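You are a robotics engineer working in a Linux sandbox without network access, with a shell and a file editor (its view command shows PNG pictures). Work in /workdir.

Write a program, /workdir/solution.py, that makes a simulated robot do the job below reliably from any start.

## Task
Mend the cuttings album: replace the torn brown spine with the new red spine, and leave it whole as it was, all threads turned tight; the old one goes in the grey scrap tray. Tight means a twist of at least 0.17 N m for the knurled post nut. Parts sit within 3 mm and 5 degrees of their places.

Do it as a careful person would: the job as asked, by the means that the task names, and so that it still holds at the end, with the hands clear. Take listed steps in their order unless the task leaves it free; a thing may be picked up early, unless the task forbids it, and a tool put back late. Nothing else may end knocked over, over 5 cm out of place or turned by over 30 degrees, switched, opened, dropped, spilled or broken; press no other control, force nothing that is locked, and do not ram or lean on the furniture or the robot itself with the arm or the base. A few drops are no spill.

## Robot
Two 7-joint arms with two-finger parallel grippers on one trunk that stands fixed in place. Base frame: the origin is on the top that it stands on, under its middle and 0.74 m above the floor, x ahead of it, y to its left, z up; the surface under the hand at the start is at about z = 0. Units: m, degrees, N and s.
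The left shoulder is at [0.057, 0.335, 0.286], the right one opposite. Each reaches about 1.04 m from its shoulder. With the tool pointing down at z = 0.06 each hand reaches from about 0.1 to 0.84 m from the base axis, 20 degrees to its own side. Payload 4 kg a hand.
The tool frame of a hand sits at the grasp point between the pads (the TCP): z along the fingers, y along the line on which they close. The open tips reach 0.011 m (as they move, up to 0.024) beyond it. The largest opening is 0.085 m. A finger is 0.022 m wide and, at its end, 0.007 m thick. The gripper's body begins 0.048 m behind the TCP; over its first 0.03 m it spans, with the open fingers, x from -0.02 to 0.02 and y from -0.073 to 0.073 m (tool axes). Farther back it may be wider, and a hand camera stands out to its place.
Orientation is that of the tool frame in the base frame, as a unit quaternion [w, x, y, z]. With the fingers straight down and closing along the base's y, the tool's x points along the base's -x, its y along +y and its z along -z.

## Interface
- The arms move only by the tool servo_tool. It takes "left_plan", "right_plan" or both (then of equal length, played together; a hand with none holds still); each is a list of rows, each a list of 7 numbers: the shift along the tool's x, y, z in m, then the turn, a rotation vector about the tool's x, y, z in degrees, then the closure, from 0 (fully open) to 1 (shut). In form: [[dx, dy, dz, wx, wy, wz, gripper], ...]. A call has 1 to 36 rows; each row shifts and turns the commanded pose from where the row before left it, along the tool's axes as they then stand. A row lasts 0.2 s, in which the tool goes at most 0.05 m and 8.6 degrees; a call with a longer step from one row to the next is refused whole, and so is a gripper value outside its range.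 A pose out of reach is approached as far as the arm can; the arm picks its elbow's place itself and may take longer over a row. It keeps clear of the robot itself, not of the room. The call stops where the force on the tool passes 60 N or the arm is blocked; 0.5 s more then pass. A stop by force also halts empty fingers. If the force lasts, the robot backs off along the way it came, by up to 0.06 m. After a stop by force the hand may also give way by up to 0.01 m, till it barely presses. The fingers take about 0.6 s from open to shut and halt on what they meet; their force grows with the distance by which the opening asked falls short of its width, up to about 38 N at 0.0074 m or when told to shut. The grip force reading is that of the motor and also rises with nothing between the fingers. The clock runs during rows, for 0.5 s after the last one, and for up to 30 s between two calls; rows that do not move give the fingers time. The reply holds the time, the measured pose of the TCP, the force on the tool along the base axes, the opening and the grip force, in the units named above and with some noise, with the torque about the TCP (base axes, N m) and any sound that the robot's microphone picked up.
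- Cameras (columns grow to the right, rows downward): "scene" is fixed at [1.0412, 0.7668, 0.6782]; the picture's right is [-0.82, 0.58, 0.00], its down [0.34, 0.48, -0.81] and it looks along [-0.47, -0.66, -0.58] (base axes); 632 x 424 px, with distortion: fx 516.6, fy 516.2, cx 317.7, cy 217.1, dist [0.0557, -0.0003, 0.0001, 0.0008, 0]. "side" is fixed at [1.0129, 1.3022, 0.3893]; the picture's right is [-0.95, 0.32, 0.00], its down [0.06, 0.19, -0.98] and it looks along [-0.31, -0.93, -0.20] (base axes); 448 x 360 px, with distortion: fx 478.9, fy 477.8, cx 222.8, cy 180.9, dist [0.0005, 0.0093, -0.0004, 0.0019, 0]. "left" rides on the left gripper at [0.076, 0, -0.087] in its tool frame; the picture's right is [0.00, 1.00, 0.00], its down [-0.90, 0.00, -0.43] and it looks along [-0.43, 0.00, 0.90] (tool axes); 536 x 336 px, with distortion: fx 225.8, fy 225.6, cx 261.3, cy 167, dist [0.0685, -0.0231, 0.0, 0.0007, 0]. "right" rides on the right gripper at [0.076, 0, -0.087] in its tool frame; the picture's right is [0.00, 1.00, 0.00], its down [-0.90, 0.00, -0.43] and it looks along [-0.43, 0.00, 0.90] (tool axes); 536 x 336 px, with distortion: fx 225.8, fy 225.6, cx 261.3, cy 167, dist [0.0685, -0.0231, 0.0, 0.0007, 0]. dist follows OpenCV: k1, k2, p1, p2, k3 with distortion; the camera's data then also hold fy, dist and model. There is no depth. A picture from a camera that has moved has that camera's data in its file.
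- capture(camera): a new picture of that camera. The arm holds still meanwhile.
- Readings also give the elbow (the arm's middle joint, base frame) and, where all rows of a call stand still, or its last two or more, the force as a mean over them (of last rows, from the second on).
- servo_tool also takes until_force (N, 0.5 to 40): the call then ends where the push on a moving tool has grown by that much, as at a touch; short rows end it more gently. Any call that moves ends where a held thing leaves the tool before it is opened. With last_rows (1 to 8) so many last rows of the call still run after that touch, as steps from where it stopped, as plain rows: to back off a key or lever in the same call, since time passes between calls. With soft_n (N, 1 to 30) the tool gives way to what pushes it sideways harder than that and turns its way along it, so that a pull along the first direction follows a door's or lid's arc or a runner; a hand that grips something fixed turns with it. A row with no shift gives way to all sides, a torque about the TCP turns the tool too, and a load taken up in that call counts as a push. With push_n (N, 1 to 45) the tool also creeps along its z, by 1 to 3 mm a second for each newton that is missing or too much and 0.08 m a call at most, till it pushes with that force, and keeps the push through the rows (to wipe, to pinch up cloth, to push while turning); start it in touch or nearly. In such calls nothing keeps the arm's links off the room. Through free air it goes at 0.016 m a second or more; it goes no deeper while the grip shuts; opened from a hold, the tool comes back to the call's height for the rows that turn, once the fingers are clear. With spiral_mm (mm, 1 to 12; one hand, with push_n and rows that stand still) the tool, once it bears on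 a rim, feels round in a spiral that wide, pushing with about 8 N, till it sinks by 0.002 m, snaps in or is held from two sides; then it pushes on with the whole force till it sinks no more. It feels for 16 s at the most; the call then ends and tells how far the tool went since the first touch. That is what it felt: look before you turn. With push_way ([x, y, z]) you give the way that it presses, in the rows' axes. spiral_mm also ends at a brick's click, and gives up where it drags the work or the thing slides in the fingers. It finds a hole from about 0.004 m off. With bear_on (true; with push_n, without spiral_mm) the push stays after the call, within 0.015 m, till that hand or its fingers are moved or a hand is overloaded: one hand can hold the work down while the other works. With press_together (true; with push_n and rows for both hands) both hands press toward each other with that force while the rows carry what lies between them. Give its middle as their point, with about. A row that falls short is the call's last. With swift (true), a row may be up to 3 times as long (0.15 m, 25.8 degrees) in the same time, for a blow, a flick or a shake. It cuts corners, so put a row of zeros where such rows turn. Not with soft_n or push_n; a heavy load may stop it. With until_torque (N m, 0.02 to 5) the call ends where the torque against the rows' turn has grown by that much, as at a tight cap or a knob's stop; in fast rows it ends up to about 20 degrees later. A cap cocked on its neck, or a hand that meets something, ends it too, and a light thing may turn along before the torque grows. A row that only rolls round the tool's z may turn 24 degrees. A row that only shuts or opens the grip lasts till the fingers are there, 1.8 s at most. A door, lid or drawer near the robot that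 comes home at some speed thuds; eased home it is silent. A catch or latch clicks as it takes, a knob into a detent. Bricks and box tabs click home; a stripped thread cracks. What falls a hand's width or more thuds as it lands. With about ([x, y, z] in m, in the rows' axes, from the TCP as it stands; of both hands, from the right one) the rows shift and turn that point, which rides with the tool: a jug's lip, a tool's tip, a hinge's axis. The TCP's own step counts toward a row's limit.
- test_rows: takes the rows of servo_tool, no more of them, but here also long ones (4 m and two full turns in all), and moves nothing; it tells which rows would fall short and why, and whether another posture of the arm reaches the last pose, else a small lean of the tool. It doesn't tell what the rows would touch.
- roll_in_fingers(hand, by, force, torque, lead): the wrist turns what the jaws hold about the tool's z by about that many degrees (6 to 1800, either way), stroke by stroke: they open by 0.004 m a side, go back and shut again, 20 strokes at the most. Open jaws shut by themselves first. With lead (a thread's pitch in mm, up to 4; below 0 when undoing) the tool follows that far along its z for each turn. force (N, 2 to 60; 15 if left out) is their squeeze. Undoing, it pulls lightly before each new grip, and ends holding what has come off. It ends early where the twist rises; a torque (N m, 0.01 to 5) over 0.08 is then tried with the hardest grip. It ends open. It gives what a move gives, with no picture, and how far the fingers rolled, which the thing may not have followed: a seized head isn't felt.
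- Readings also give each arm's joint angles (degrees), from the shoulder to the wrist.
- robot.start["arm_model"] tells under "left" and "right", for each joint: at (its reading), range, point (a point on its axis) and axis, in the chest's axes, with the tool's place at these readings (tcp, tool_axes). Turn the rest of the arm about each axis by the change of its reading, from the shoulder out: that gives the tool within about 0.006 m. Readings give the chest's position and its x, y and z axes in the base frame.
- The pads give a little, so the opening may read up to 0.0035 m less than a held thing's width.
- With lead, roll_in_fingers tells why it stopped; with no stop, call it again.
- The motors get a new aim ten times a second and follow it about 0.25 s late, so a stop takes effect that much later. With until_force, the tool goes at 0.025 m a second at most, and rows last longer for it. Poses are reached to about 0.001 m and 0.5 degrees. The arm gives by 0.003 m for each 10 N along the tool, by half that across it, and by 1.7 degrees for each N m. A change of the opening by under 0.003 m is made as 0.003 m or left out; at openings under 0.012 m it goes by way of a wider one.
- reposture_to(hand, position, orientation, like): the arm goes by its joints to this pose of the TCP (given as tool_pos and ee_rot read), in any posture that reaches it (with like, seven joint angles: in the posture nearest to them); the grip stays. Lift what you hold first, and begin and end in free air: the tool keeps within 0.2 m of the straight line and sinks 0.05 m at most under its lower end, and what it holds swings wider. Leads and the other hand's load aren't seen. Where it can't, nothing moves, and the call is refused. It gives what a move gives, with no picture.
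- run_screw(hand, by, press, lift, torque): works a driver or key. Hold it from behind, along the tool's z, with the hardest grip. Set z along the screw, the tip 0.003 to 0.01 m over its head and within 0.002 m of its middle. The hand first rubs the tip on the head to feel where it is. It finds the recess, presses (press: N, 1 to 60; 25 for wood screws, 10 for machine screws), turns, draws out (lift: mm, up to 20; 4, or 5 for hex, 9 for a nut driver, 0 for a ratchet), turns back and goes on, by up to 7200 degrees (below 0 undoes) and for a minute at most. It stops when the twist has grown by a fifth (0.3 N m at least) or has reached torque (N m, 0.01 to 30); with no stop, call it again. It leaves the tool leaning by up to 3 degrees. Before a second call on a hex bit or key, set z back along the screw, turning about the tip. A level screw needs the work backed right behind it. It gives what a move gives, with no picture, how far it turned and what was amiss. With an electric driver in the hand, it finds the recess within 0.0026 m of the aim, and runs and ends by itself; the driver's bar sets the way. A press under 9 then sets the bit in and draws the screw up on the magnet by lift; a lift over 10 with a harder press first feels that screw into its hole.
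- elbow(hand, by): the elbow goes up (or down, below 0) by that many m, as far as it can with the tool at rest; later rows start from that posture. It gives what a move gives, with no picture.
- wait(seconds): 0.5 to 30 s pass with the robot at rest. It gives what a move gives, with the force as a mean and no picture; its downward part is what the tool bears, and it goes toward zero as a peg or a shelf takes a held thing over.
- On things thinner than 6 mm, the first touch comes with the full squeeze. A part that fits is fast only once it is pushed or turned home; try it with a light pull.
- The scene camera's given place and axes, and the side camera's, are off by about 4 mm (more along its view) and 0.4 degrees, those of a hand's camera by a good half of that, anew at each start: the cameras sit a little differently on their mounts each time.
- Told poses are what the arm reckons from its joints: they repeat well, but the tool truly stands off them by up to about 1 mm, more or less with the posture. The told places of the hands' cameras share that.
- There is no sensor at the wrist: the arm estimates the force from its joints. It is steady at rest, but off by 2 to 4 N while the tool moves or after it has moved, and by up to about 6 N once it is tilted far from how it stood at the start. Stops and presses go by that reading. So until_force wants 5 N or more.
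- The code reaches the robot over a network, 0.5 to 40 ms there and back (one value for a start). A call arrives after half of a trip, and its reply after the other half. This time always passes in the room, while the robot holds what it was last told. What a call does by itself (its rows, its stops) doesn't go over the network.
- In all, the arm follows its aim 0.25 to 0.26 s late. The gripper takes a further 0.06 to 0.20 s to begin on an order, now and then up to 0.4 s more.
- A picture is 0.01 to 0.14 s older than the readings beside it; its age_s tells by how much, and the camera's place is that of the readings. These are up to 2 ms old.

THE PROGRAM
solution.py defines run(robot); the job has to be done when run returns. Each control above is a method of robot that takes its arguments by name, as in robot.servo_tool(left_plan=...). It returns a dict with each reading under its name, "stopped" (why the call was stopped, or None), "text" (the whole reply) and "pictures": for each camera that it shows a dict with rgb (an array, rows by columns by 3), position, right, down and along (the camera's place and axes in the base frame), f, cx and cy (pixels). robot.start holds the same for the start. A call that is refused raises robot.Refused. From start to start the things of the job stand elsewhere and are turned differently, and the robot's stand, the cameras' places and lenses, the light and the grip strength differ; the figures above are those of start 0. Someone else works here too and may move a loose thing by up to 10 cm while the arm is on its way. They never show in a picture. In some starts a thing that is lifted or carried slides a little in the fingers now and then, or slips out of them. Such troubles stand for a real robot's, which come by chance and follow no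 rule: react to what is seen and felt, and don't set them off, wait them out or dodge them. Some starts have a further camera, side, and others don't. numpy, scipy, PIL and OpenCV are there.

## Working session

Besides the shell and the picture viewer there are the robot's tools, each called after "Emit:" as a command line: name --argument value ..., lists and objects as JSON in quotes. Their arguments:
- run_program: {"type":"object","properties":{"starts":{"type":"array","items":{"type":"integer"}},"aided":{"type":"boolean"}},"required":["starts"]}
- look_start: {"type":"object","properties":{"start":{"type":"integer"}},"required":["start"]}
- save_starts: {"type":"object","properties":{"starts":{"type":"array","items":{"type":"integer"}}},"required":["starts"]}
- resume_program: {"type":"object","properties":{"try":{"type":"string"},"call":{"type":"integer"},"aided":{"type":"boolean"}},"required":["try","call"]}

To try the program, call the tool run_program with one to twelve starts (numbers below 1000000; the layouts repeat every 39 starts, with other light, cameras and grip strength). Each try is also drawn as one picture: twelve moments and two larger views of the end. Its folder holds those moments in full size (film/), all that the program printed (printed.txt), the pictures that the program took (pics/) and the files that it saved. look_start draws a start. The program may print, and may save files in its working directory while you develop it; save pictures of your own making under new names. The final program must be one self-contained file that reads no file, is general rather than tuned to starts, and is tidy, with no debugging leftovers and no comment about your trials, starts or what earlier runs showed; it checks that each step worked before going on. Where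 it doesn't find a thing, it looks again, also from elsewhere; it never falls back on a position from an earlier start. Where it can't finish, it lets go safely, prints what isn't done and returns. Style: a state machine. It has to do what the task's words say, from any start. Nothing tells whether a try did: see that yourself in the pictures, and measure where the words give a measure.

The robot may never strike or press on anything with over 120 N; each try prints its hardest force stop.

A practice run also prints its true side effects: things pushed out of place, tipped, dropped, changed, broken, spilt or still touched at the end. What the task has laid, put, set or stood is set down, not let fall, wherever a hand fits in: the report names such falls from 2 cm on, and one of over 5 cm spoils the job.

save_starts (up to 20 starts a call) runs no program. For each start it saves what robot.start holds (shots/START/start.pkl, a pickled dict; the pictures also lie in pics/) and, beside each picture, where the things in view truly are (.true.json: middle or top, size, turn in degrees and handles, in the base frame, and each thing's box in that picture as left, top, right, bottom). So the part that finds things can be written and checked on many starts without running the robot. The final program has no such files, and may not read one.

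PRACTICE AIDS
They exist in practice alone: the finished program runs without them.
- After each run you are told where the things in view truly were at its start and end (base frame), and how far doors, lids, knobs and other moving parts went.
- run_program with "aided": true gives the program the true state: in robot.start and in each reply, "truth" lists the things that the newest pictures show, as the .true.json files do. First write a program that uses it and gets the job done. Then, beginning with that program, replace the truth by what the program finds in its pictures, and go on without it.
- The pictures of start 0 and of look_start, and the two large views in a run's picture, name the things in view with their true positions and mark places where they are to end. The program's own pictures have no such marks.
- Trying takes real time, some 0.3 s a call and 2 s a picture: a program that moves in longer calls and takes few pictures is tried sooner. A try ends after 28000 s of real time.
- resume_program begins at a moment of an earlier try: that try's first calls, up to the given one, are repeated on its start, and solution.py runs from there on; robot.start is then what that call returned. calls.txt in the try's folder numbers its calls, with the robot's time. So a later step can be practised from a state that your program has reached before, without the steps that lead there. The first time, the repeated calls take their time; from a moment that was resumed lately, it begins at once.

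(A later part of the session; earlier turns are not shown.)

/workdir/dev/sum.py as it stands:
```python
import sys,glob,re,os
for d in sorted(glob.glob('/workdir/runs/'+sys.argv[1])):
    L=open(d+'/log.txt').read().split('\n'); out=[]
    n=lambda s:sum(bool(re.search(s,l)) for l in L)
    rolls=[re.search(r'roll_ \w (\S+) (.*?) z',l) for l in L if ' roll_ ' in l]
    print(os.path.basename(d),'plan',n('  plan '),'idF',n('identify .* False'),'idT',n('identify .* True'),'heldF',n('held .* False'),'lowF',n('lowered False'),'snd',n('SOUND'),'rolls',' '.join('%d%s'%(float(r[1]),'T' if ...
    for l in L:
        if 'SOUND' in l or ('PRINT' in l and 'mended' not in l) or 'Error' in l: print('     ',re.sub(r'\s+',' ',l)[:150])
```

Emit:
run_program --starts '[192,199,209,210,211,212,213,214,215,216,217,218]'

```text
start 192: the program ran to its end; ended at 1322 s after 617 calls; force stops 0; side effects: none; picture: runs/030_start192/film.png
truly, at the start (base frame, m): green album block middle [0.547, -0.004, 0.03], turned 82.0 degrees; new red spine middle [0.433, 0.348, 0.022], turned -99.0 degrees; packing strip middle [0.612, -0.013, 0.043], turned 82.0 degrees; brass clamp bar middle [0.612, -0.013, 0.05], turned 82.0 degrees; knurled post nut middle [0.601, -0.087, 0.059], turned 82.0 degrees; knurled post nut middle [0.623, 0.061, 0.059], turned 82.0 degrees; torn brown spine middle [0.614, -0.013, 0.023], turned 82.0 degrees; grey scrap tray top [0.501, -0.325, 0.004], turned 93.0 degrees; grey scrap tray middle [0.501, -0.325, 0.015], turned 93.0 degrees; spine rest middle [0.46, 0.347, 0.018], turned 79.0 degrees; album leaflet middle [0.182, -0.026, 0.133], turned 87.0 degrees; small yellow t-shirt middle [0.252, -0.503, 0.043], its own corners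 (two of the hem, then the upper outer ends) [[0.315, -0.515, 0.007], [0.236, -0.528, 0.007], [0.229, -0.435, 0.026], [0.307, -0.56, 0.006]], the middle of its top edge [0.161, -0.449, 0.006], 15% lying open; small linen hamper middle [0.255, -0.502, 0.045], turned 90.0 degrees
truly, at the end (base frame, m): green album block middle [0.546, -0.004, 0.03], turned 82.0 degrees; new red spine middle [0.613, -0.015, 0.023], turned 81.0 degrees; packing strip middle [0.611, -0.014, 0.043], turned 81.0 degrees; brass clamp bar middle [0.611, -0.014, 0.05], turned 81.0 degrees; knurled post nut middle [0.6, -0.088, 0.059], turned -55.0 degrees; knurled post nut middle [0.622, 0.06, 0.059], turned -39.0 degrees; torn brown spine middle [0.508, -0.327, 0.008], turned 93.0 degrees; grey scrap tray top [0.501, -0.325, 0.004], turned 93.0 degrees; red patch lead middle [0.344, 0.5, 0.003]; white patch lead middle [0.344, 0.56, 0.003]; red patch plug middle [0.231, 0.483, 0.007], turned 90.0 degrees; red patch plug middle [0.231, 0.517, 0.007], turned 90.0 degrees; white patch plug middle [0.231, 0.544, 0.007], turned 90.0 degrees; white patch plug middle [0.231, 0.578, 0.007], turned 90.0 degrees; small yellow t-shirt middle [0.252, -0.503, 0.043], its own corners (two of the hem, then the upper outer ends) [[0.315, -0.515, 0.007], [0.236, -0.528, 0.007], [0.229, -0.435, 0.026], [0.307, -0.56, 0.006]], the middle of its top edge [0.161, -0.449, 0.006], 15% lying open; spine rest middle [0.46, 0.347, 0.018], turned 79.0 degrees
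truly, parts that move: blue mailer right front ear turns from 90 (shut) to 0 (open) degrees: -0 at the start, -0 to -0 on the way, -0 at the end
566 Trouble while taking the packing strip off: the packing strip slipped out of the fingers.
804 Trouble while putting the clamp bar back: the clamp bar slipped out of the fingers.
1322 The album is mended.

start 199: the program ran to its end; ended at 1328 s after 584 calls; force stops 0; side effects: none; picture: runs/030_start199/film.png
truly, at the start (base frame, m): green album block middle [0.493, 0.104, 0.03], turned 75.0 degrees; new red spine middle [0.561, 0.444, 0.004], turned 99.0 degrees; packing strip middle [0.557, 0.087, 0.043], turned 75.0 degrees; brass clamp bar middle [0.557, 0.087, 0.05], turned 75.0 degrees; knurled post nut middle [0.538, 0.014, 0.059], turned 75.0 degrees; knurled post nut middle [0.576, 0.159, 0.059], turned 75.0 degrees; torn brown spine middle [0.558, 0.086, 0.023], turned 75.0 degrees; grey scrap tray top [0.488, -0.246, 0.004], turned 87.0 degrees; spine rest middle [0.469, 0.439, 0.018], turned 85.0 degrees; grey scrap tray middle [0.488, -0.246, 0.015], turned 87.0 degrees; album leaflet middle [0.236, 0.06, 0.133], turned 81.0 degrees; small yellow t-shirt middle [0.302, -0.403, 0.043], its own corners (two of the hem, then the upper outer ends) [[0.364, -0.415, 0.007], [0.285, -0.428, 0.007], [0.278, -0.335, 0.026], [0.357, -0.46, 0.006]], the middle of its top edge [0.211, -0.349, 0.006], 15% lying open; small linen hamper middle [0.305, -0.402, 0.045], turned 90.0 degrees
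truly, at the end (base frame, m): green album block middle [0.492, 0.104, 0.03], turned 75.0 degrees; new red spine middle [0.558, 0.086, 0.023], turned 75.0 degrees; packing strip middle [0.556, 0.088, 0.043], turned 75.0 degrees; brass clamp bar middle [0.556, 0.088, 0.05], turned 75.0 degrees; knurled post nut middle [0.537, 0.015, 0.059], turned -32.0 degrees; knurled post nut middle [0.575, 0.16, 0.059], turned -60.0 degrees; torn brown spine middle [0.496, -0.247, 0.008], turned 87.0 degrees; grey scrap tray top [0.488, -0.246, 0.004], turned 87.0 degrees; small yellow t-shirt middle [0.302, -0.403, 0.043], its own corners (two of the hem, then the upper outer ends) [[0.364, -0.415, 0.007], [0.285, -0.428, 0.007], [0.278, -0.335, 0.026], [0.357, -0.46, 0.006]], the middle of its top edge [0.211, -0.349, 0.006], 15% lying open; small linen hamper middle [0.305, -0.402, 0.045], turned 90.0 degrees; spine rest middle [0.469, 0.439, 0.018], turned 85.0 degrees; red patch plug middle [0.281, 0.583, 0.007], turned 90.0 degrees; red patch lead middle [0.394, 0.599, 0.003]; red patch plug middle [0.281, 0.617, 0.007], turned 90.0 degrees; white patch plug middle [0.281, 0.644, 0.007], turned 90.0 degrees; white patch lead middle [0.394, 0.66, 0.003]
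truly, parts that move: blue mailer right front ear turns from 90 (shut) to 0 (open) degrees: -0 at the start, -0 to -0 on the way, -0 at the end
1328 The album is mended.

start 209: the program ran to its end; ended at 1456 s after 716 calls; force stops 0; side effects: none; picture: runs/030_start209/film.png
truly, at the start (base frame, m): green album block middle [0.496, -0.093, 0.03], turned 73.0 degrees; new red spine middle [0.565, 0.264, 0.007], turned -97.0 degrees; packing strip middle [0.559, -0.112, 0.043], turned 73.0 degrees; brass clamp bar middle [0.559, -0.112, 0.05], turned 73.0 degrees; knurled post nut middle [0.537, -0.184, 0.059], turned 73.0 degrees; knurled post nut middle [0.581, -0.04, 0.059], turned 73.0 degrees; torn brown spine middle [0.561, -0.113, 0.023], turned 73.0 degrees; grey scrap tray top [0.498, -0.415, 0.004], turned 95.0 degrees; spine rest middle [0.509, 0.198, 0.018], turned 85.0 degrees; grey scrap tray middle [0.498, -0.415, 0.015], turned 95.0 degrees; album leaflet middle [0.19, 0.01, 0.133], turned 99.0 degrees; small yellow t-shirt middle [0.302, -0.603, 0.043], its own corners (two of the hem, then the upper outer ends) [[0.365, -0.615, 0.007], [0.286, -0.627, 0.007], [0.279, -0.535, 0.026], [0.357, -0.66, 0.006]], the middle of its top edge [0.211, -0.549, 0.006], 15% lying open; small linen hamper middle [0.305, -0.602, 0.045], turned 90.0 degrees; red patch lead middle [0.394, 0.4, 0.003]; red patch plug middle [0.281, 0.383, 0.007], turned 90.0 degrees
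truly, at the end (base frame, m): green album block middle [0.496, -0.094, 0.03], turned 73.0 degrees; new red spine middle [0.561, -0.114, 0.023], turned 73.0 degrees; packing strip middle [0.559, -0.113, 0.043], turned 74.0 degrees; brass clamp bar middle [0.559, -0.113, 0.05], turned 74.0 degrees; knurled post nut middle [0.538, -0.185, 0.059], turned 0.0 degrees; knurled post nut middle [0.58, -0.041, 0.059], turned -46.0 degrees; torn brown spine middle [0.504, -0.415, 0.008], turned 95.0 degrees; grey scrap tray top [0.498, -0.415, 0.004], turned 95.0 degrees; white patch lead middle [0.394, 0.46, 0.003]; white patch plug middle [0.281, 0.478, 0.007], turned 90.0 degrees; white patch plug middle [0.281, 0.444, 0.007], turned 90.0 degrees; red patch plug middle [0.281, 0.417, 0.007], turned 90.0 degrees; red patch lead middle [0.394, 0.4, 0.003]; red patch plug middle [0.281, 0.383, 0.007], turned 90.0 degrees; album leaflet middle [0.19, 0.01, 0.133], turned 99.0 degrees; grey scrap tray middle [0.498, -0.415, 0.015], turned 95.0 degrees
truly, parts that move: blue mailer right front ear turns from 90 (shut) to 0 (open) degrees: -0 at the start, -0 to -0 on the way, -0 at the end
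595 Trouble while taking the packing strip off: the packing strip slipped out of the fingers.
844 Trouble while putting the packing strip back: the packing strip slipped out of the fingers.
1181 Trouble while turning the post nuts tight: the post nut slipped out of the fingers.
1456 The album is mended.

start 210: the program ran to its end; ended at 1318 s after 639 calls; force stops 0; side effects: none; picture: runs/030_start210/film.png
truly, at the start (base frame, m): green album block middle [0.441, 0.008, 0.03], turned 90.0 degrees; new red spine middle [0.568, 0.315, 0.023], turned 59.0 degrees; packing strip middle [0.507, 0.009, 0.043], turned 90.0 degrees; brass clamp bar middle [0.507, 0.009, 0.05], turned 90.0 degrees; knurled post nut middle [0.507, -0.066, 0.059], turned 90.0 degrees; knurled post nut middle [0.506, 0.084, 0.059], turned 90.0 degrees; torn brown spine middle [0.508, 0.009, 0.023], turned 90.0 degrees; grey scrap tray top [0.536, -0.328, 0.004], turned 90.0 degrees; grey scrap tray middle [0.536, -0.328, 0.015], turned 90.0 degrees; album leaflet middle [0.169, 0.047, 0.133], turned 94.0 degrees; small yellow t-shirt middle [0.302, -0.503, 0.043], its own corners (two of the hem, then the upper outer ends) [[0.365, -0.515, 0.007], [0.286, -0.527, 0.007], [0.279, -0.435, 0.026], [0.357, -0.56, 0.006]], the middle of its top edge [0.211, -0.449, 0.006], 15% lying open; small linen hamper middle [0.305, -0.502, 0.045], turned 90.0 degrees; spine rest middle [0.524, 0.32, 0.018], turned 80.0 degrees
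truly, at the end (base frame, m): green album block middle [0.44, 0.007, 0.03], turned 90.0 degrees; new red spine middle [0.508, 0.007, 0.023], turned 90.0 degrees; packing strip middle [0.506, 0.007, 0.043], turned 91.0 degrees; brass clamp bar middle [0.506, 0.008, 0.05], turned 90.0 degrees; knurled post nut middle [0.506, -0.068, 0.059], turned -31.0 degrees; knurled post nut middle [0.505, 0.082, 0.059], turned -43.0 degrees; torn brown spine middle [0.547, -0.333, 0.008], turned 90.0 degrees; grey scrap tray top [0.536, -0.328, 0.004], turned 90.0 degrees; red patch lead middle [0.394, 0.5, 0.003]; red patch plug middle [0.281, 0.483, 0.007], turned 90.0 degrees; red patch plug middle [0.281, 0.517, 0.007], turned 90.0 degrees; white patch plug middle [0.281, 0.544, 0.007], turned 90.0 degrees; white patch lead middle [0.394, 0.56, 0.003]; white patch plug middle [0.281, 0.578, 0.007], turned 90.0 degrees; small yellow t-shirt middle [0.302, -0.503, 0.043], its own corners (two of the hem, then the upper outer ends) [[0.365, -0.515, 0.007], [0.286, -0.527, 0.007], [0.279, -0.435, 0.026], [0.357, -0.56, 0.006]], the middle of its top edge [0.211, -0.449, 0.006], 15% lying open; small linen hamper middle [0.305, -0.502, 0.045], turned 90.0 degrees
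576 Trouble while taking the packing strip off: the packing strip slipped out of the fingers.
809 Trouble while putting the clamp bar back: the clamp bar slipped out of the fingers.
1318 The album is mended.

start 211: the program ran to its end; ended at 1479 s after 728 calls; force stops 1, the hardest at 60 N; side effects: none; picture: runs/030_start211/film.png
truly, at the start (base frame, m): green album block middle [0.552, 0.1, 0.03], turned 82.0 degrees; new red spine middle [0.575, 0.419, 0.004], turned 81.0 degrees; packing strip middle [0.617, 0.091, 0.043], turned 82.0 degrees; brass clamp bar middle [0.617, 0.091, 0.05], turned 82.0 degrees; knurled post nut middle [0.607, 0.017, 0.059], turned 82.0 degrees; knurled post nut middle [0.627, 0.165, 0.059], turned 82.0 degrees; torn brown spine middle [0.619, 0.091, 0.023], turned 82.0 degrees; grey scrap tray top [0.545, -0.234, 0.004], turned 83.0 degrees; album leaflet middle [0.227, 0.013, 0.133], turned 89.0 degrees; spine rest middle [0.487, 0.426, 0.018], turned 90.0 degrees; grey scrap tray middle [0.545, -0.234, 0.015], turned 83.0 degrees; small yellow t-shirt middle [0.302, -0.403, 0.043], its own corners (two of the hem, then the upper outer ends) [[0.365, -0.415, 0.007], [0.286, -0.427, 0.007], [0.279, -0.335, 0.026], [0.357, -0.46, 0.006]], the middle of its top edge [0.211, -0.349, 0.006], 15% lying open; small linen hamper middle [0.305, -0.402, 0.045], turned 90.0 degrees
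truly, at the end (base frame, m): green album block middle [0.55, 0.1, 0.03], turned 82.0 degrees; new red spine middle [0.617, 0.091, 0.023], turned 82.0 degrees; packing strip middle [0.616, 0.091, 0.043], turned 82.0 degrees; brass clamp bar middle [0.616, 0.091, 0.05], turned 82.0 degrees; knurled post nut middle [0.605, 0.016, 0.059], turned -37.0 degrees; knurled post nut middle [0.626, 0.165, 0.059], turned -38.0 degrees; torn brown spine middle [0.553, -0.236, 0.008], turned 83.0 degrees; grey scrap tray top [0.545, -0.234, 0.004], turned 83.0 degrees; small yellow t-shirt middle [0.302, -0.403, 0.043], its own corners (two of the hem, then the upper outer ends) [[0.365, -0.415, 0.007], [0.286, -0.427, 0.007], [0.279, -0.335, 0.026], [0.357, -0.46, 0.006]], the middle of its top edge [0.211, -0.349, 0.006], 15% lying open; small linen hamper middle [0.305, -0.402, 0.045], turned 90.0 degrees; red patch plug middle [0.281, 0.583, 0.007], turned 90.0 degrees; red patch lead middle [0.394, 0.6, 0.003]; spine rest middle [0.487, 0.426, 0.018], turned 90.0 degrees; red patch plug middle [0.281, 0.617, 0.007], turned 90.0 degrees; white patch plug middle [0.281, 0.644, 0.007], turned 90.0 degrees; white patch lead middle [0.394, 0.66, 0.003]
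577 Trouble while taking the packing strip off: the packing strip slipped out of the fingers.
615 Trouble while taking the packing strip off: the packing strip slipped out of the fingers.
808 Trouble while fitting the red spine: the red spine slipped out of the fingers.
906 Trouble while fitting the red spine: the red spine slipped out of the fingers.
1478 The album is mended.

start 212: the program ran to its end; ended at 1328 s after 637 calls; force stops 0; side effects: none; picture: runs/030_start212/film.png
truly, at the start (base frame, m): green album block middle [0.534, 0.013, 0.03], turned 63.0 degrees; new red spine middle [0.606, 0.401, 0.004], turned -72.0 degrees; packing strip middle [0.593, -0.016, 0.043], turned 63.0 degrees; brass clamp bar middle [0.593, -0.016, 0.05], turned 63.0 degrees; knurled post nut middle [0.559, -0.083, 0.059], turned 63.0 degrees; knurled post nut middle [0.626, 0.051, 0.059], turned 63.0 degrees; torn brown spine middle [0.594, -0.017, 0.023], turned 63.0 degrees; grey scrap tray top [0.534, -0.309, 0.004], turned 105.0 degrees; grey scrap tray middle [0.534, -0.309, 0.015], turned 105.0 degrees; spine rest middle [0.485, 0.313, 0.018], turned 93.0 degrees; album leaflet middle [0.22, -0.039, 0.133], turned 108.0 degrees; small yellow t-shirt middle [0.302, -0.503, 0.043], its own corners (two of the hem, then the upper outer ends) [[0.365, -0.515, 0.007], [0.286, -0.527, 0.007], [0.279, -0.435, 0.026], [0.357, -0.56, 0.006]], the middle of its top edge [0.211, -0.449, 0.006], 15% lying open; small linen hamper middle [0.305, -0.502, 0.045], turned 90.0 degrees
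truly, at the end (base frame, m): green album block middle [0.532, 0.013, 0.03], turned 64.0 degrees; new red spine middle [0.593, -0.016, 0.023], turned 64.0 degrees; packing strip middle [0.591, -0.016, 0.043], turned 64.0 degrees; brass clamp bar middle [0.591, -0.016, 0.05], turned 64.0 degrees; knurled post nut middle [0.558, -0.084, 0.059], turned -60.0 degrees; knurled post nut middle [0.624, 0.051, 0.059], turned -71.0 degrees; torn brown spine middle [0.543, -0.308, 0.008], turned 104.0 degrees; grey scrap tray top [0.534, -0.309, 0.004], turned 105.0 degrees; red patch lead middle [0.394, 0.5, 0.003]; red patch plug middle [0.281, 0.483, 0.007], turned 90.0 degrees; red patch plug middle [0.281, 0.517, 0.007], turned 90.0 degrees; white patch plug middle [0.281, 0.544, 0.007], turned 90.0 degrees; white patch lead middle [0.394, 0.56, 0.003]; white patch plug middle [0.281, 0.578, 0.007], turned 90.0 degrees; album leaflet middle [0.22, -0.039, 0.133], turned 108.0 degrees; small yellow t-shirt middle [0.302, -0.503, 0.043], its own corners (two of the hem, then the upper outer ends) [[0.365, -0.515, 0.007], [0.286, -0.527, 0.007], [0.279, -0.435, 0.026], [0.357, -0.56, 0.006]], the middle of its top edge [0.211, -0.449, 0.006], 15% lying open
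756 Trouble while putting the packing strip back: the packing strip slipped out of the fingers.
1328 The album is mended.

start 213: the program ran to its end; ended at 1322 s after 627 calls; force stops 0; side effects: none; picture: runs/030_start213/film.png
truly, at the start (base frame, m): green album block middle [0.603, -0.101, 0.03], turned 99.0 degrees; new red spine middle [0.577, 0.204, 0.004], turned 101.0 degrees; packing strip middle [0.668, -0.091, 0.043], turned 99.0 degrees; brass clamp bar middle [0.668, -0.091, 0.05], turned 99.0 degrees; knurled post nut middle [0.68, -0.165, 0.059], turned 99.0 degrees; knurled post nut middle [0.657, -0.017, 0.059], turned 99.0 degrees; torn brown spine middle [0.67, -0.091, 0.023], turned 99.0 degrees; grey scrap tray top [0.52, -0.394, 0.004], turned 90.0 degrees; spine rest middle [0.464, 0.208, 0.018], turned 97.0 degrees; grey scrap tray middle [0.52, -0.394, 0.015], turned 90.0 degrees; album leaflet middle [0.202, 0.016, 0.133], turned 86.0 degrees; small yellow t-shirt middle [0.302, -0.603, 0.043], its own corners (two of the hem, then the upper outer ends) [[0.365, -0.615, 0.007], [0.286, -0.627, 0.007], [0.279, -0.535, 0.026], [0.357, -0.66, 0.006]], the middle of its top edge [0.211, -0.549, 0.006], 15% lying open; small linen hamper middle [0.305, -0.602, 0.045], turned 90.0 degrees; red patch lead middle [0.394, 0.4, 0.003]; red patch plug middle [0.281, 0.383, 0.007], turned 90.0 degrees
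truly, at the end (base frame, m): green album block middle [0.602, -0.101, 0.03], turned 99.0 degrees; new red spine middle [0.669, -0.091, 0.023], turned 100.0 degrees; packing strip middle [0.667, -0.091, 0.043], turned 99.0 degrees; brass clamp bar middle [0.667, -0.091, 0.05], turned 99.0 degrees; knurled post nut middle [0.679, -0.165, 0.059], turned -39.0 degrees; knurled post nut middle [0.655, -0.017, 0.059], turned -18.0 degrees; torn brown spine middle [0.528, -0.392, 0.008], turned 90.0 degrees; grey scrap tray top [0.52, -0.394, 0.004], turned 90.0 degrees; white patch lead middle [0.394, 0.46, 0.003]; white patch plug middle [0.281, 0.478, 0.007], turned 90.0 degrees; white patch plug middle [0.281, 0.444, 0.007], turned 90.0 degrees; red patch plug middle [0.281, 0.417, 0.007], turned 90.0 degrees; red patch lead middle [0.394, 0.4, 0.003]; red patch plug middle [0.281, 0.383, 0.007], turned 90.0 degrees; album leaflet middle [0.202, 0.016, 0.133], turned 86.0 degrees; grey scrap tray middle [0.52, -0.394, 0.015], turned 90.0 degrees
856 Trouble while turning the post nuts tight: the post nut slipped out of the fingers.
1322 The album is mended.

start 214: the program ran to its end; ended at 1319 s after 607 calls; force stops 0; side effects: none; picture: runs/030_start214/film.png
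truly, at the start (base frame, m): green album block middle [0.427, 0.178, 0.03], turned 79.0 degrees; new red spine middle [0.42, 0.493, 0.026], turned 91.0 degrees; packing strip middle [0.491, 0.165, 0.043], turned 79.0 degrees; brass clamp bar middle [0.491, 0.165, 0.05], turned 79.0 degrees; knurled post nut middle [0.478, 0.092, 0.059], turned 79.0 degrees; knurled post nut middle [0.505, 0.239, 0.059], turned 79.0 degrees; torn brown spine middle [0.493, 0.165, 0.023], turned 79.0 degrees; grey scrap tray top [0.507, -0.151, 0.004], turned 85.0 degrees; grey scrap tray middle [0.507, -0.151, 0.015], turned 85.0 degrees; album leaflet middle [0.187, 0.032, 0.133], turned 85.0 degrees; spine rest middle [0.418, 0.493, 0.018], turned 91.0 degrees; small yellow t-shirt middle [0.252, -0.353, 0.043], its own corners (two of the hem, then the upper outer ends) [[0.314, -0.365, 0.007], [0.235, -0.378, 0.007], [0.228, -0.285, 0.026], [0.307, -0.41, 0.006]], the middle of its top edge [0.161, -0.299, 0.006], 15% lying open; small linen hamper middle [0.255, -0.352, 0.045], turned 90.0 degrees
truly, at the end (base frame, m): green album block middle [0.426, 0.178, 0.03], turned 80.0 degrees; new red spine middle [0.492, 0.165, 0.023], turned 80.0 degrees; packing strip middle [0.49, 0.166, 0.043], turned 80.0 degrees; brass clamp bar middle [0.49, 0.166, 0.05], turned 80.0 degrees; knurled post nut middle [0.477, 0.092, 0.059], turned -43.0 degrees; knurled post nut middle [0.504, 0.24, 0.059], turned -59.0 degrees; torn brown spine middle [0.515, -0.152, 0.008], turned 85.0 degrees; grey scrap tray top [0.507, -0.151, 0.004], turned 85.0 degrees; small yellow t-shirt middle [0.252, -0.353, 0.043], its own corners (two of the hem, then the upper outer ends) [[0.314, -0.365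, 0.007], [0.235, -0.378, 0.007], [0.228, -0.285, 0.026], [0.307, -0.41, 0.006]], the middle of its top edge [0.161, -0.299, 0.006], 15% lying open; small linen hamper middle [0.255, -0.352, 0.045], turned 90.0 degrees; spine rest middle [0.418, 0.493, 0.018], turned 91.0 degrees; red patch lead middle [0.344, 0.649, 0.003]; red patch plug middle [0.231, 0.633, 0.007], turned 90.0 degrees; red patch plug middle [0.231, 0.667, 0.007], turned 90.0 degrees; white patch lead middle [0.344, 0.71, 0.003]; white patch plug middle [0.231, 0.694, 0.007], turned 90.0 degrees
truly, parts that move: blue mailer front wall turns from 90 (shut) to 0 (open) degrees: 0 at the start, 0 to 0 on the way, 0 at the end
714 Trouble while putting the packing strip back: the packing strip slipped out of the fingers.
852 Trouble while turning the post nuts tight: the post nut slipped out of the fingers.
1319 The album is mended.

start 215: the program ran to its end; ended at 1284 s after 542 calls; force stops 0; side effects: none; picture: runs/030_start215/film.png
truly, at the start (base frame, m): green album block middle [0.55, 0.007, 0.03], turned 111.0 degrees; new red spine middle [0.504, 0.305, 0.026], turned 72.0 degrees; packing strip middle [0.611, 0.031, 0.043], turned 111.0 degrees; brass clamp bar middle [0.611, 0.031, 0.05], turned 111.0 degrees; knurled post nut middle [0.639, -0.039, 0.059], turned 111.0 degrees; knurled post nut middle [0.584, 0.101, 0.059], turned 111.0 degrees; torn brown spine middle [0.613, 0.031, 0.023], turned 111.0 degrees; grey scrap tray top [0.557, -0.33, 0.004], turned 93.0 degrees; spine rest middle [0.502, 0.306, 0.018], turned 72.0 degrees; album leaflet middle [0.184, 0.001, 0.133], turned 82.0 degrees; grey scrap tray middle [0.557, -0.33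, 0.015], turned 93.0 degrees
truly, at the end (base frame, m): green album block middle [0.549, 0.006, 0.03], turned 112.0 degrees; new red spine middle [0.612, 0.031, 0.023], turned 112.0 degrees; packing strip middle [0.61, 0.031, 0.043], turned 112.0 degrees; brass clamp bar middle [0.61, 0.031, 0.05], turned 112.0 degrees; knurled post nut middle [0.638, -0.039, 0.059], turned -25.0 degrees; knurled post nut middle [0.582, 0.1, 0.059], turned -8.0 degrees; torn brown spine middle [0.567, -0.33, 0.008], turned 94.0 degrees; grey scrap tray top [0.557, -0.33, 0.004], turned 93.0 degrees; red patch lead middle [0.394, 0.5, 0.003]; red patch plug middle [0.281, 0.483, 0.007], turned 90.0 degrees; red patch plug middle [0.281, 0.517, 0.007], turned 90.0 degrees; white patch plug middle [0.281, 0.544, 0.007], turned 90.0 degrees; white patch lead middle [0.394, 0.56, 0.003]; white patch plug middle [0.281, 0.578, 0.007], turned 90.0 degrees; small yellow t-shirt middle [0.302, -0.503, 0.043], its own corners (two of the hem, then the upper outer ends) [[0.365, -0.515, 0.007], [0.286, -0.527, 0.007], [0.279, -0.435, 0.026], [0.357, -0.56, 0.006]], the middle of its top edge [0.211, -0.449, 0.006], 15% lying open; small linen hamper middle [0.305, -0.502, 0.045], turned 90.0 degrees
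truly, parts that move: blue mailer right front ear turns from 90 (shut) to 0 (open) degrees: -0 at the start, -0 to -0 on the way, -0 at the end
811 Trouble while turning the post nuts tight: the post nut slipped out of the fingers.
1284 The album is mended.

start 216: the program ran to its end; ended at 1309 s after 635 calls; force stops 0; side effects: none; picture: runs/030_start216/film.png
truly, at the start (base frame, m): green album block middle [0.552, 0.006, 0.03], turned 118.0 degrees; new red spine middle [0.507, 0.339, 0.026], turned -87.0 degrees; packing strip middle [0.61, 0.037, 0.043], turned 118.0 degrees; brass clamp bar middle [0.61, 0.037, 0.05], turned 118.0 degrees; knurled post nut middle [0.645, -0.029, 0.059], turned 118.0 degrees; knurled post nut middle [0.574, 0.103, 0.059], turned 118.0 degrees; torn brown spine middle [0.611, 0.038, 0.023], turned 118.0 degrees; grey scrap tray top [0.514, -0.305, 0.004], turned 91.0 degrees; album leaflet middle [0.244, -0.034, 0.133], turned 107.0 degrees; grey scrap tray middle [0.514, -0.305, 0.015], turned 91.0 degrees; spine rest middle [0.517, 0.295, 0.018], turned 85.0 degrees; small yellow t-shirt middle [0.302, -0.503, 0.043], its own corners (two of the hem, then the upper outer ends) [[0.365, -0.515, 0.007], [0.286, -0.527, 0.007], [0.279, -0.435, 0.026], [0.357, -0.56, 0.006]], the middle of its top edge [0.211, -0.449, 0.006], 15% lying open; small linen hamper middle [0.305, -0.502, 0.045], turned 90.0 degrees
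truly, at the end (base frame, m): green album block middle [0.553, 0.004, 0.03], turned 118.0 degrees; new red spine middle [0.614, 0.036, 0.023], turned 118.0 degrees; packing strip middle [0.611, 0.035, 0.043], turned 118.0 degrees; brass clamp bar middle [0.611, 0.036, 0.05], turned 118.0 degrees; knurled post nut middle [0.647, -0.031, 0.059], turned -2.0 degrees; knurled post nut middle [0.576, 0.102, 0.059], turned 0.0 degrees; torn brown spine middle [0.521, -0.306, 0.008], turned 91.0 degrees; grey scrap tray top [0.514, -0.305, 0.004], turned 91.0 degrees; red patch lead middle [0.394, 0.5, 0.003]; red patch plug middle [0.281, 0.483, 0.007], turned 90.0 degrees; red patch plug middle [0.281, 0.517, 0.007], turned 90.0 degrees; white patch plug middle [0.281, 0.544, 0.007], turned 90.0 degrees; white patch lead middle [0.394, 0.56, 0.003]; white patch plug middle [0.281, 0.578, 0.007], turned 90.0 degrees; album leaflet middle [0.244, -0.034, 0.133], turned 107.0 degrees; small yellow t-shirt middle [0.302, -0.503, 0.043], its own corners (two of the hem, then the upper outer ends) [[0.365, -0.515, 0.007], [0.286, -0.527, 0.007], [0.279, -0.435, 0.026], [0.357, -0.56, 0.006]], the middle of its top edge [0.211, -0.449, 0.006], 15% lying open
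1309 The album is mended.

start 217: the program ran to its end; ended at 1302 s after 591 calls; force stops 0; side effects: none; picture: runs/030_start217/film.png
truly, at the start (base frame, m): green album block middle [0.316, 0.125, 0.03], turned -166.0 degrees; new red spine middle [-0.046, 0.223, 0.023], turned -172.0 degrees; packing strip middle [0.3, 0.189, 0.043], turned -166.0 degrees; brass clamp bar middle [0.3, 0.189, 0.05], turned -166.0 degrees; knurled post nut middle [0.372, 0.208, 0.059], turned -166.0 degrees; knurled post nut middle [0.227, 0.171, 0.059], turned -166.0 degrees; torn brown spine middle [0.299, 0.191, 0.023], turned -166.0 degrees; grey scrap tray top [0.676, 0.177, 0.004], turned -179.0 degrees; album leaflet middle [0.406, -0.171, 0.133], turned -165.0 degrees; grey scrap tray middle [0.676, 0.177, 0.015], turned -179.0 degrees
truly, at the end (base frame, m): green album block middle [0.315, 0.126, 0.03], turned -165.0 degrees; new red spine middle [0.296, 0.192, 0.023], turned -165.0 degrees; packing strip middle [0.298, 0.19, 0.043], turned -165.0 degrees; brass clamp bar middle [0.297, 0.19, 0.05], turned -165.0 degrees; knurled post nut middle [0.37, 0.209, 0.059], turned 77.0 degrees; knurled post nut middle [0.225, 0.17, 0.059], turned 73.0 degrees; torn brown spine middle [0.678, 0.183, 0.008], turned 180.0 degrees; grey scrap tray top [0.676, 0.177, 0.004], turned -179.0 degrees; album leaflet middle [0.406, -0.171, 0.133], turned -165.0 degrees
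827 Trouble while putting the clamp bar back: the clamp bar slipped out of the fingers.
1302 The album is mended.

start 218: the program ran to its end; ended at 1361 s after 591 calls; force stops 0; side effects: none; picture: runs/030_start218/film.png
truly, at the start (base frame, m): green album block middle [0.621, -0.099, 0.03], turned 83.0 degrees; new red spine middle [0.479, 0.249, 0.007], turned 104.0 degrees; packing strip middle [0.687, -0.106, 0.043], turned 83.0 degrees; brass clamp bar middle [0.687, -0.106, 0.05], turned 83.0 degrees; knurled post nut middle [0.678, -0.181, 0.059], turned 83.0 degrees; knurled post nut middle [0.695, -0.032, 0.059], turned 83.0 degrees; torn brown spine middle [0.688, -0.106, 0.023], turned 83.0 degrees; grey scrap tray top [0.508, -0.429, 0.004], turned 80.0 degrees; grey scrap tray middle [0.508, -0.429, 0.015], turned 80.0 degrees; spine rest middle [0.52, 0.238, 0.018], turned 104.0 degrees; album leaflet middle [0.26, -0.01, 0.133], turned 71.0 degrees; small yellow t-shirt middle [0.302, -0.603, 0.043], its own corners (two of the hem, then the upper outer ends) [[0.365, -0.615, 0.007], [0.286, -0.627, 0.007], [0.279, -0.535, 0.026], [0.357, -0.66, 0.006]], the middle of its top edge [0.211, -0.549, 0.006], 15% lying open; small linen hamper middle [0.305, -0.602, 0.045], turned 90.0 degrees
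truly, at the end (base frame, m): green album block middle [0.622, -0.099, 0.03], turned 83.0 degrees; new red spine middle [0.689, -0.106, 0.023], turned 83.0 degrees; packing strip middle [0.688, -0.107, 0.043], turned 83.0 degrees; brass clamp bar middle [0.687, -0.107, 0.05], turned 83.0 degrees; knurled post nut middle [0.678, -0.181, 0.059], turned -39.0 degrees; knurled post nut middle [0.696, -0.032, 0.059], turned -50.0 degrees; torn brown spine middle [0.515, -0.431, 0.008], turned 80.0 degrees; grey scrap tray top [0.508, -0.429, 0.004], turned 80.0 degrees; white patch lead middle [0.394, 0.46, 0.003]; white patch plug middle [0.281, 0.478, 0.007], turned 90.0 degrees; white patch plug middle [0.281, 0.444, 0.007], turned 90.0 degrees; red patch plug middle [0.281, 0.417, 0.007], turned 90.0 degrees; red patch lead middle [0.394, 0.4, 0.003]; red patch plug middle [0.281, 0.383, 0.007], turned 90.0 degrees; album leaflet middle [0.26, -0.01, 0.133], turned 71.0 degrees; grey scrap tray middle [0.508, -0.429, 0.015], turned 80.0 degrees
1361 The album is mended.
```

```bash
cd /workdir && python3 dev/sum.py '030*' | cut -c1-200; grep -a -v '   fit' runs/030_start211/log.txt | awk '$1>780 && $1<1090' | cut -c1-170
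```

```text
030_start192 plan 12 idF 0 idT 9 heldF 0 lowF 0 snd 0 rolls -930 -720 -360o -920 -720 -360o 300 810 785T 300 800 810T
       566.0 #193 PRINT Trouble while taking the packing strip off: the packing strip slipped out of the fingers.
       804.3 #411 PRINT Trouble while putting the clamp bar back: the clamp bar slipped out of the fingers.
030_start199 plan 11 idF 0 idT 5 heldF 0 lowF 0 snd 0 rolls -761 -720 -540o -761 -720 -540o 300 830 671 63T 300 810 865 2T
030_start209 plan 14 idF 0 idT 11 heldF 3 lowF 0 snd 0 rolls -751 -710 -540o -781 -720 -540o 300 810 784T 300 830 784T
       594.8 #210 PRINT Trouble while taking the packing strip off: the packing strip slipped out of the fingers.
       844.1 #423 PRINT Trouble while putting the packing strip back: the packing strip slipped out of the fingers.
      1180.6 #587 PRINT Trouble while turning the post nuts tight: the post nut slipped out of the fingers.
030_start210 plan 12 idF 0 idT 9 heldF 1 lowF 0 snd 0 rolls -771 -720 -540o -761 -720 -540o 300 830 784T 300 810 810T
       576.5 #198 PRINT Trouble while taking the packing strip off: the packing strip slipped out of the fingers.
       809.0 #429 PRINT Trouble while putting the clamp bar back: the clamp bar slipped out of the fingers.
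030_start211 plan 15 idF 0 idT 13 heldF 1 lowF 0 snd 0 rolls -771 -710 -540o -741 -720 -540o 300 810 810T 300 800 810T
       577.1 #193 PRINT Trouble while taking the packing strip off: the packing strip slipped out of the fingers.
       615.3 #233 PRINT Trouble while taking the packing strip off: the packing strip slipped out of the fingers.
       808.2 #391 PRINT Trouble while fitting the red spine: the red spine slipped out of the fingers.
       906.3 #480 PRINT Trouble while fitting the red spine: the red spine slipped out of the fingers.
030_start212 plan 12 idF 0 idT 7 heldF 0 lowF 0 snd 0 rolls -751 -720 -540o -930 -720 -360o 300 810 784T 300 810 809T
       755.8 #359 PRINT Trouble while putting the packing strip back: the packing strip slipped out of the fingers.
030_start213 plan 12 idF 0 idT 7 heldF 2 lowF 0 snd 0 rolls -930 -710 -360o -930 -720 -360o 300 940 666T 300 800 810T
       856.0 #460 PRINT Trouble while turning the post nuts tight: the post nut slipped out of the fingers.
030_start214 plan 12 idF 0 idT 9 heldF 0 lowF 1 snd 0 rolls -781 -720 -540o -950 -720 -360o 300 620 876T 300 830 800T
       713.5 #330 PRINT Trouble while putting the packing strip back: the packing strip slipped out of the fingers.
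       852.4 #475 PRINT Trouble while turning the post nuts tight: the post nut slipped out of the fingers.
030_start215 plan 11 idF 0 idT 7 heldF 4 lowF 0 snd 0 rolls -761 -720 -540o -741 -720 -540o 300 820 785T 300 790 811T
       811.2 #385 PRINT Trouble while turning the post nuts tight: the post nut slipped out of the fingers.
030_start216 plan 12 idF 0 idT 5 heldF 4 lowF 0 snd 0 rolls -761 -710 -550o -731 -730 -540o 300 810 810T 300 780 836T
030_start217 plan 10 idF 0 idT 7 heldF 3 lowF 1 snd 0 rolls -771 -710 -550o -751 -720 -540o 300 810 810T 300 790 835T
       826.8 #425 PRINT Trouble while putting the clamp bar back: the clamp bar slipped out of the fingers.
030_start218 plan 11 idF 0 idT 4 heldF 4 lowF 0 snd 0 rolls -741 -710 -540o -930 -720 -360o 300 790 646 203T 300 820 809T
 781.0 #369   lowered True 0.3 0.3 -0.6 y-0.1 p-0.1 r0.4
 781.0 #369   release red spine park
 783.9 #371 FIT_SPINE
 783.9 #371   plan red spine left (0, 0, 0)
 795.5 #382   around red spine -0.4 -0.7 0.5 y-0.1 p0.0 r-0.0
 800.2 #386   held red spine True -0.0 1.8 -16.2 y0.1 p-0.7 r-0.6 w43.7
 808.2 #391    servo l  stopped in row 4 (left hand): the held thing left the tool; the comman z122.0 w36.1 F [-0.9, 2.5, 0.9] J3,7 -21 56
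 808.2 #391 PRINT Trouble while fitting the red spine: the red spine slipped out of the fingers.
 808.2 #391 RECOVER
 808.2 #391   release red spine lost
 820.8 #403   identify album True loose 616.2 91.7 0.0 y82.4 p0.0 r0.0 cpu10
 832.9 #413   identify red spine True loose 606.6 87.3 51.8 y114.9 p-3.2 r-27.6 cpu11
 832.9 #413 FIT_SPINE
 832.9 #413   plan red spine left (0, 0, 0)
 845.1 #423   around red spine 1.0 -0.7 -0.2 y-0.1 p0.2 r0.2
 850.9 #427   held red spine True -1.0 3.3 -11.9 y-0.2 p-0.4 r-12.5 w45.6
 862.1 #437   held red spine True -1.0 3.3 -12.0 y-0.3 p-0.4 r-12.9 w45.6
 865.8 #440    servo l  stopped in row 7 (left hand): the force on the tool changed by as much z77.6 w45.6 F [1.5, 0.3, 1.1] J3,7 11 -104
 865.8 #440   lowered True 0.4 -0.1 -0.4 y0.2 p-0.2 r0.2
 865.8 #440   release red spine park
 868.3 #442 FIT_SPINE
 868.3 #442   plan red spine left (0, 0, 0)
 877.9 #452   around red spine -0.2 0.4 -0.2 y-0.0 p-0.0 r0.1
 882.5 #456   held red spine True -0.0 1.8 -15.2 y0.0 p-0.6 r-0.3 w43.7
 896.6 #468   held red spine True 0.7 2.2 -21.1 y0.1 p-0.4 r0.0 w43.7
 901.0 #475   held red spine True 0.8 2.2 -21.1 y0.2 p-0.6 r0.0 w43.7
 906.3 #480    servo l  stopped in row 9 (left hand): the force on the tool changed by as much z82.9 w32.8 F [-0.9, 1.7, -0.1] J3,7 -4 73
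 906.3 #480 PRINT Trouble while fitting the red spine: the red spine slipped out of the fingers.
 906.3 #480 RECOVER
 906.3 #480   release red spine lost
 919.8 #493   identify album True loose 616.3 91.5 0.0 y82.3 p0.0 r0.0 cpu14
 932.7 #504   identify red spine True seat 616.3 91.5 40.0 y82.3 p0.0 r0.0 cpu38
 932.7 #504 FIT_SPINE
 932.7 #504 FIT_STRIP
 932.7 #504   plan packing strip left (0, 0, 0)
 966.2 #514   around packing strip 0.5 0.1 0.7 y-0.3 p0.0 r0.0
 973.1 #518   held packing strip True -0.6 0.0 -19.9 y-0.0 p0.1 r-0.0 w26.0
 977.6 #525   held packing strip True -0.7 0.0 -19.8 y-0.1 p0.1 r-0.0 w26.0
 982.0 #532   held packing strip True -0.7 0.0 -19.8 y-0.1 p0.1 r0.3 w26.0
 988.9 #537    servo l  stopped in row 16 (left hand): the force on the tool changed by as muc z65.8 w26.0 F [0.1, -0.5, -0.2] J3,7 -3 73
 988.9 #537   lowered True 0.3 -0.1 -0.0 y0.0 p0.1 r0.1
 988.9 #537   release packing strip seat
 991.1 #540 FIT_BAR
 991.1 #540   plan clamp bar left (0, 0, 0)
1001.6 #550   around clamp bar 0.1 0.1 0.2 y-0.1 p-0.2 r0.1
1005.5 #555   SLIDE clamp bar 3.8
1010.4 #558   held clamp bar True -0.5 0.1 -21.0 y0.0 p0.6 r0.1 w17.9
1016.2 #566   held clamp bar True -0.2 0.0 -23.0 y0.2 p-0.8 r0.0 w17.9
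1020.7 #573   held clamp bar True -0.2 -0.0 -23.4 y0.3 p-1.1 r-0.0 w17.9
1026.8 #578    servo l  stopped in row 12 (left hand): the force on the tool changed by as muc z75.7 w17.9 F [-1.7, 0.5, 0.4] J3,7 -5 73
1026.8 #578   lowered True 0.7 -0.3 -1.7 y-0.1 p-0.4 r0.0
1026.8 #578   release clamp bar seat
1029.1 #581 DO_UP_NUTS
1029.1 #581   plan post nut left (105, 0, 0)
1043.1 #593   around post nut 0.2 0.1 1.1 y0.2 p0.1 r-0.2
1050.4 #597   held post nut True 0.3 -0.5 -16.0 y-105.0 p0.0 r0.0 w24.1
1055.1 #604   held post nut True 0.1 -0.5 -16.0 y-105.0 p0.0 r0.0 w24.1
1058.1 #609   held post nut True 0.3 -0.5 -15.9 y-105.0 p0.0 r0.0 w24.1
1061.0 #614   held post nut True 0.2 -0.5 -16.0 y-105.0 p0.0 r0.0 w24.1
1063.9 #619   held post nut True 0.2 -0.5 -15.9 y-105.0 p0.0 r0.0 w24.1
1068.9 #624    servo l  stopped in row 6 (left hand): the force on the tool changed by as much z84.2 w24.1 F [-0.8, 1.0, 2.4] J3,7 21 -11
1089.6 #625    roll_ l 300.0  z83.3 w37.2 F [-1.7, 1.0, 0.0] J3,7 -17 86
```

```bash
cd /workdir && grep -a -n 'stopped' runs/030_start211/moves.txt | grep -a -v 'changed by as much' | cut -c1-420; awk '$1>=503 && $1<=514' runs/030_start211/moves.txt | cut -c1-330
```

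```text
67:82 278.0 roll_ l n0 | 627.3 166.8 90.0 y-12.3 p-0.3 r0.3 | e  | J [  36   54   40   73  -35   66 -161] el [0.34 0.14 0.53] F [-0.8, 0.5, -0.9] w24.1 ['fingers rolled: -540.0', 'strokes: 4', 'stopped: it has come off its thread and is still held']
109:129 510.6 roll_ l n0 | 608.3 16.3 90.4 y-32.2 p-0.2 r-0.6 | e  | J [  43   57   33   60  -30   70 -161] el [0.32 0.09 0.51] F [-0.8, -0.3, -1.3] w24.1 ['fingers rolled: -540.0', 'strokes: 4', 'stopped: it has come off its thread and is still held']
163:193 577.1 servo l n16 | 617.6 92.0 84.3 y82.5 p-0.2 r0.2 | e 0.5 -0.3 12.7 y0.0 p0.1 r0.1 | J [ 18  53 -10  66   9  62  69] el [0.38 0.23 0.54] F [-0.6, 0.5, -1.7] w17.6 ["left joints allow a turn about the tool's z of: [130.0, -280.0]", 'stopped in row 10 (left hand): the held thing left the tool; the commanded pose is now the measured one']
197:233 615.3 servo l n1 | 616.6 91.5 70.2 y82.3 p0.3 r-0.2 | e 0.1 -0.6 -3.6 y0.0 p0.1 r0.1 | J [ 18  53 -10  68   9  59  69] el [0.38 0.23 0.54] F [0.3, -0.4, 3.1] w17.9 ["left joints allow a turn about the tool's z of: [130.0, -280.0]", 'stops so far: 1, the hardest at 60 N', 'stopped in row 1 (left hand): the force on the tool passed its limit at 60 N (the readings are from after the stop); the commanded pose is 
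332:391 808.2 servo l n5 | 618.1 92.2 122.0 y91.5 p0.7 r0.6 | e -0.8 0.4 0.1 y-9.1 p0.1 r0.1 | J [ 13  52 -21  64  16  68  56] el [0.38 0.26 0.55] F [-0.9, 2.5, 0.9] w36.1 ["left joints allow a turn about the tool's z of: [140.0, -270.0]", 'stops so far: 1, the hardest at 60 N', 'stopped in row 4 (left hand): the held thing left the tool; the commanded pose is now the measured one']
545:635 1233.4 roll_ l n0 | 626.2 165.8 80.0 y124.5 p-0.1 r0.7 | e  | J [ 11  51 -10  71   8  59  34] el [0.38 0.27 0.55] F [-0.5, 2.4, 0.7] w36.4 ['stops so far: 1, the hardest at 60 N', 'fingers rolled: 810.0', 'strokes: 7', 'stopped: the twist at the wrist rose to the torque asked for']
594:689 1438.4 roll_ l n0 | 605.5 16.4 80.5 y92.9 p-0.7 r0.3 | e  | J [ 24  57 -15  59  14  66  49] el [0.38 0.19 0.52] F [-0.6, 2.2, 0.6] w37.5 ['stops so far: 1, the hardest at 60 N', 'fingers rolled: 810.0', 'strokes: 7', 'stopped: the twist at the wrist rose to the torque asked for']
503 932.7 servo l n2 | 617.3 81.8 140.2 y82.5 p-0.3 r0.0 | e -0.6 0.5 -0.2 y-0.1 p-0.3 r-0.0 | J [23 49 -3 62  2 69 72] el [0.36 0.21 0.56] F [0.0, -0.8, 1.2] w44.8 ["left joints allow a turn about the tool's z of: [120.0, -280.0]", 'stops so far: 1, the hardest at 60 N']
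505 957.6 servo l n2 | 556.0 99.5 140.4 y82.5 p0.1 r0.2 | e 0.1 -0.3 -0.2 y0.1 p0.1 r-0.2 | J [23 41 -4 79  3 61 71] el [0.32 0.23 0.6 ] F [1.3, -0.4, -0.7] w44.8 ["left joints allow a turn about the tool's z of: [140.0, -290.0]", 'stops so far: 1, the hardest at 60 N']
506 958.4 servo l n1 | 555.6 99.6 106.9 y82.9 p0.0 r0.0 | e 0.0 0.1 0.1 y-0.3 p0.0 r-0.0 | J [23 43 -4 81  3 56 70] el [0.33 0.22 0.59] F [0.6, -0.2, 0.6] w44.8 ["left joints allow a turn about the tool's z of: [140.0, -290.0]", 'stops so far: 1, the hardest at 60 N']
508 959.4 servo l n1 | 555.2 99.6 106.5 y82.9 p0.2 r-0.0 | e 0.0 0.4 0.4 y0.0 p0.2 r0.0 | J [23 43 -4 81  3 56 70] el [0.33 0.22 0.59] F [0.6, -0.8, 0.4] w37.5 ["left joints allow a turn about the tool's z of: [140.0, -290.0]", 'stops so far: 1, the hardest at 60 N']
509 961.3 servo l n7 | 556.2 99.3 72.7 y82.9 p0.0 r0.0 | e 0.2 -0.6 0.4 y-0.1 p0.0 r0.0 | J [23 46 -4 83  3 51 70] el [0.34 0.22 0.58] F [0.8, 0.7, 0.8] w37.5 ["left joints allow a turn about the tool's z of: [140.0, -290.0]", 'stops so far: 1, the hardest at 60 N']
510 962.0 servo l n1 | 556.2 99.4 73.7 y82.5 p0.0 r0.0 | e 0.1 -0.6 -0.6 y0.3 p0.0 r0.0 | J [23 46 -4 83  3 52 70] el [0.34 0.22 0.58] F [1.1, 0.3, 0.4] w37.5 ["left joints allow a turn about the tool's z of: [140.0, -290.0]", 'stops so far: 1, the hardest at 60 N']
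511 962.7 servo l n1 | 555.6 100.1 72.6 y82.9 p0.0 r0.0 | e -0.6 0.1 0.5 y-0.1 p0.0 r0.0 | J [23 46 -4 83  3 51 70] el [0.34 0.22 0.58] F [1.4, 0.9, 0.1] w37.5 ["left joints allow a turn about the tool's z of: [140.0, -290.0]", 'stops so far: 1, the hardest at 60 N']
512 963.4 servo l n1 | 554.7 99.2 73.8 y82.9 p0.0 r0.0 | e 0.4 0.9 -0.7 y-0.1 p0.0 r0.0 | J [23 46 -4 83  3 51 70] el [0.34 0.22 0.58] F [1.1, 1.4, -0.9] w37.5 ["left joints allow a turn about the tool's z of: [140.0, -290.0]", 'stops so far: 1, the hardest at 60 N']
513 964.1 servo l n1 | 556.2 99.4 72.6 y82.5 p0.0 r0.0 | e 0.1 -0.6 0.5 y0.3 p0.0 r0.0 | J [23 46 -4 83  4 51 70] el [0.34 0.22 0.58] F [0.6, 0.9, 0.2] w37.5 ["left joints allow a turn about the tool's z of: [140.0, -290.0]", 'stops so far: 1, the hardest at 60 N']
514 966.2 servo l n8 | 555.6 100.0 57.8 y82.5 p0.0 r0.0 | e -0.5 0.1 -0.7 y0.3 p0.0 r0.0 | J [22 47 -4 84  4 49 70] el [0.35 0.22 0.57] F [0.5, 1.0, 1.3] w37.5 ["left joints allow a turn about the tool's z of: [140.0, -290.0]", 'stops so far: 1, the hardest at 60 N']
```

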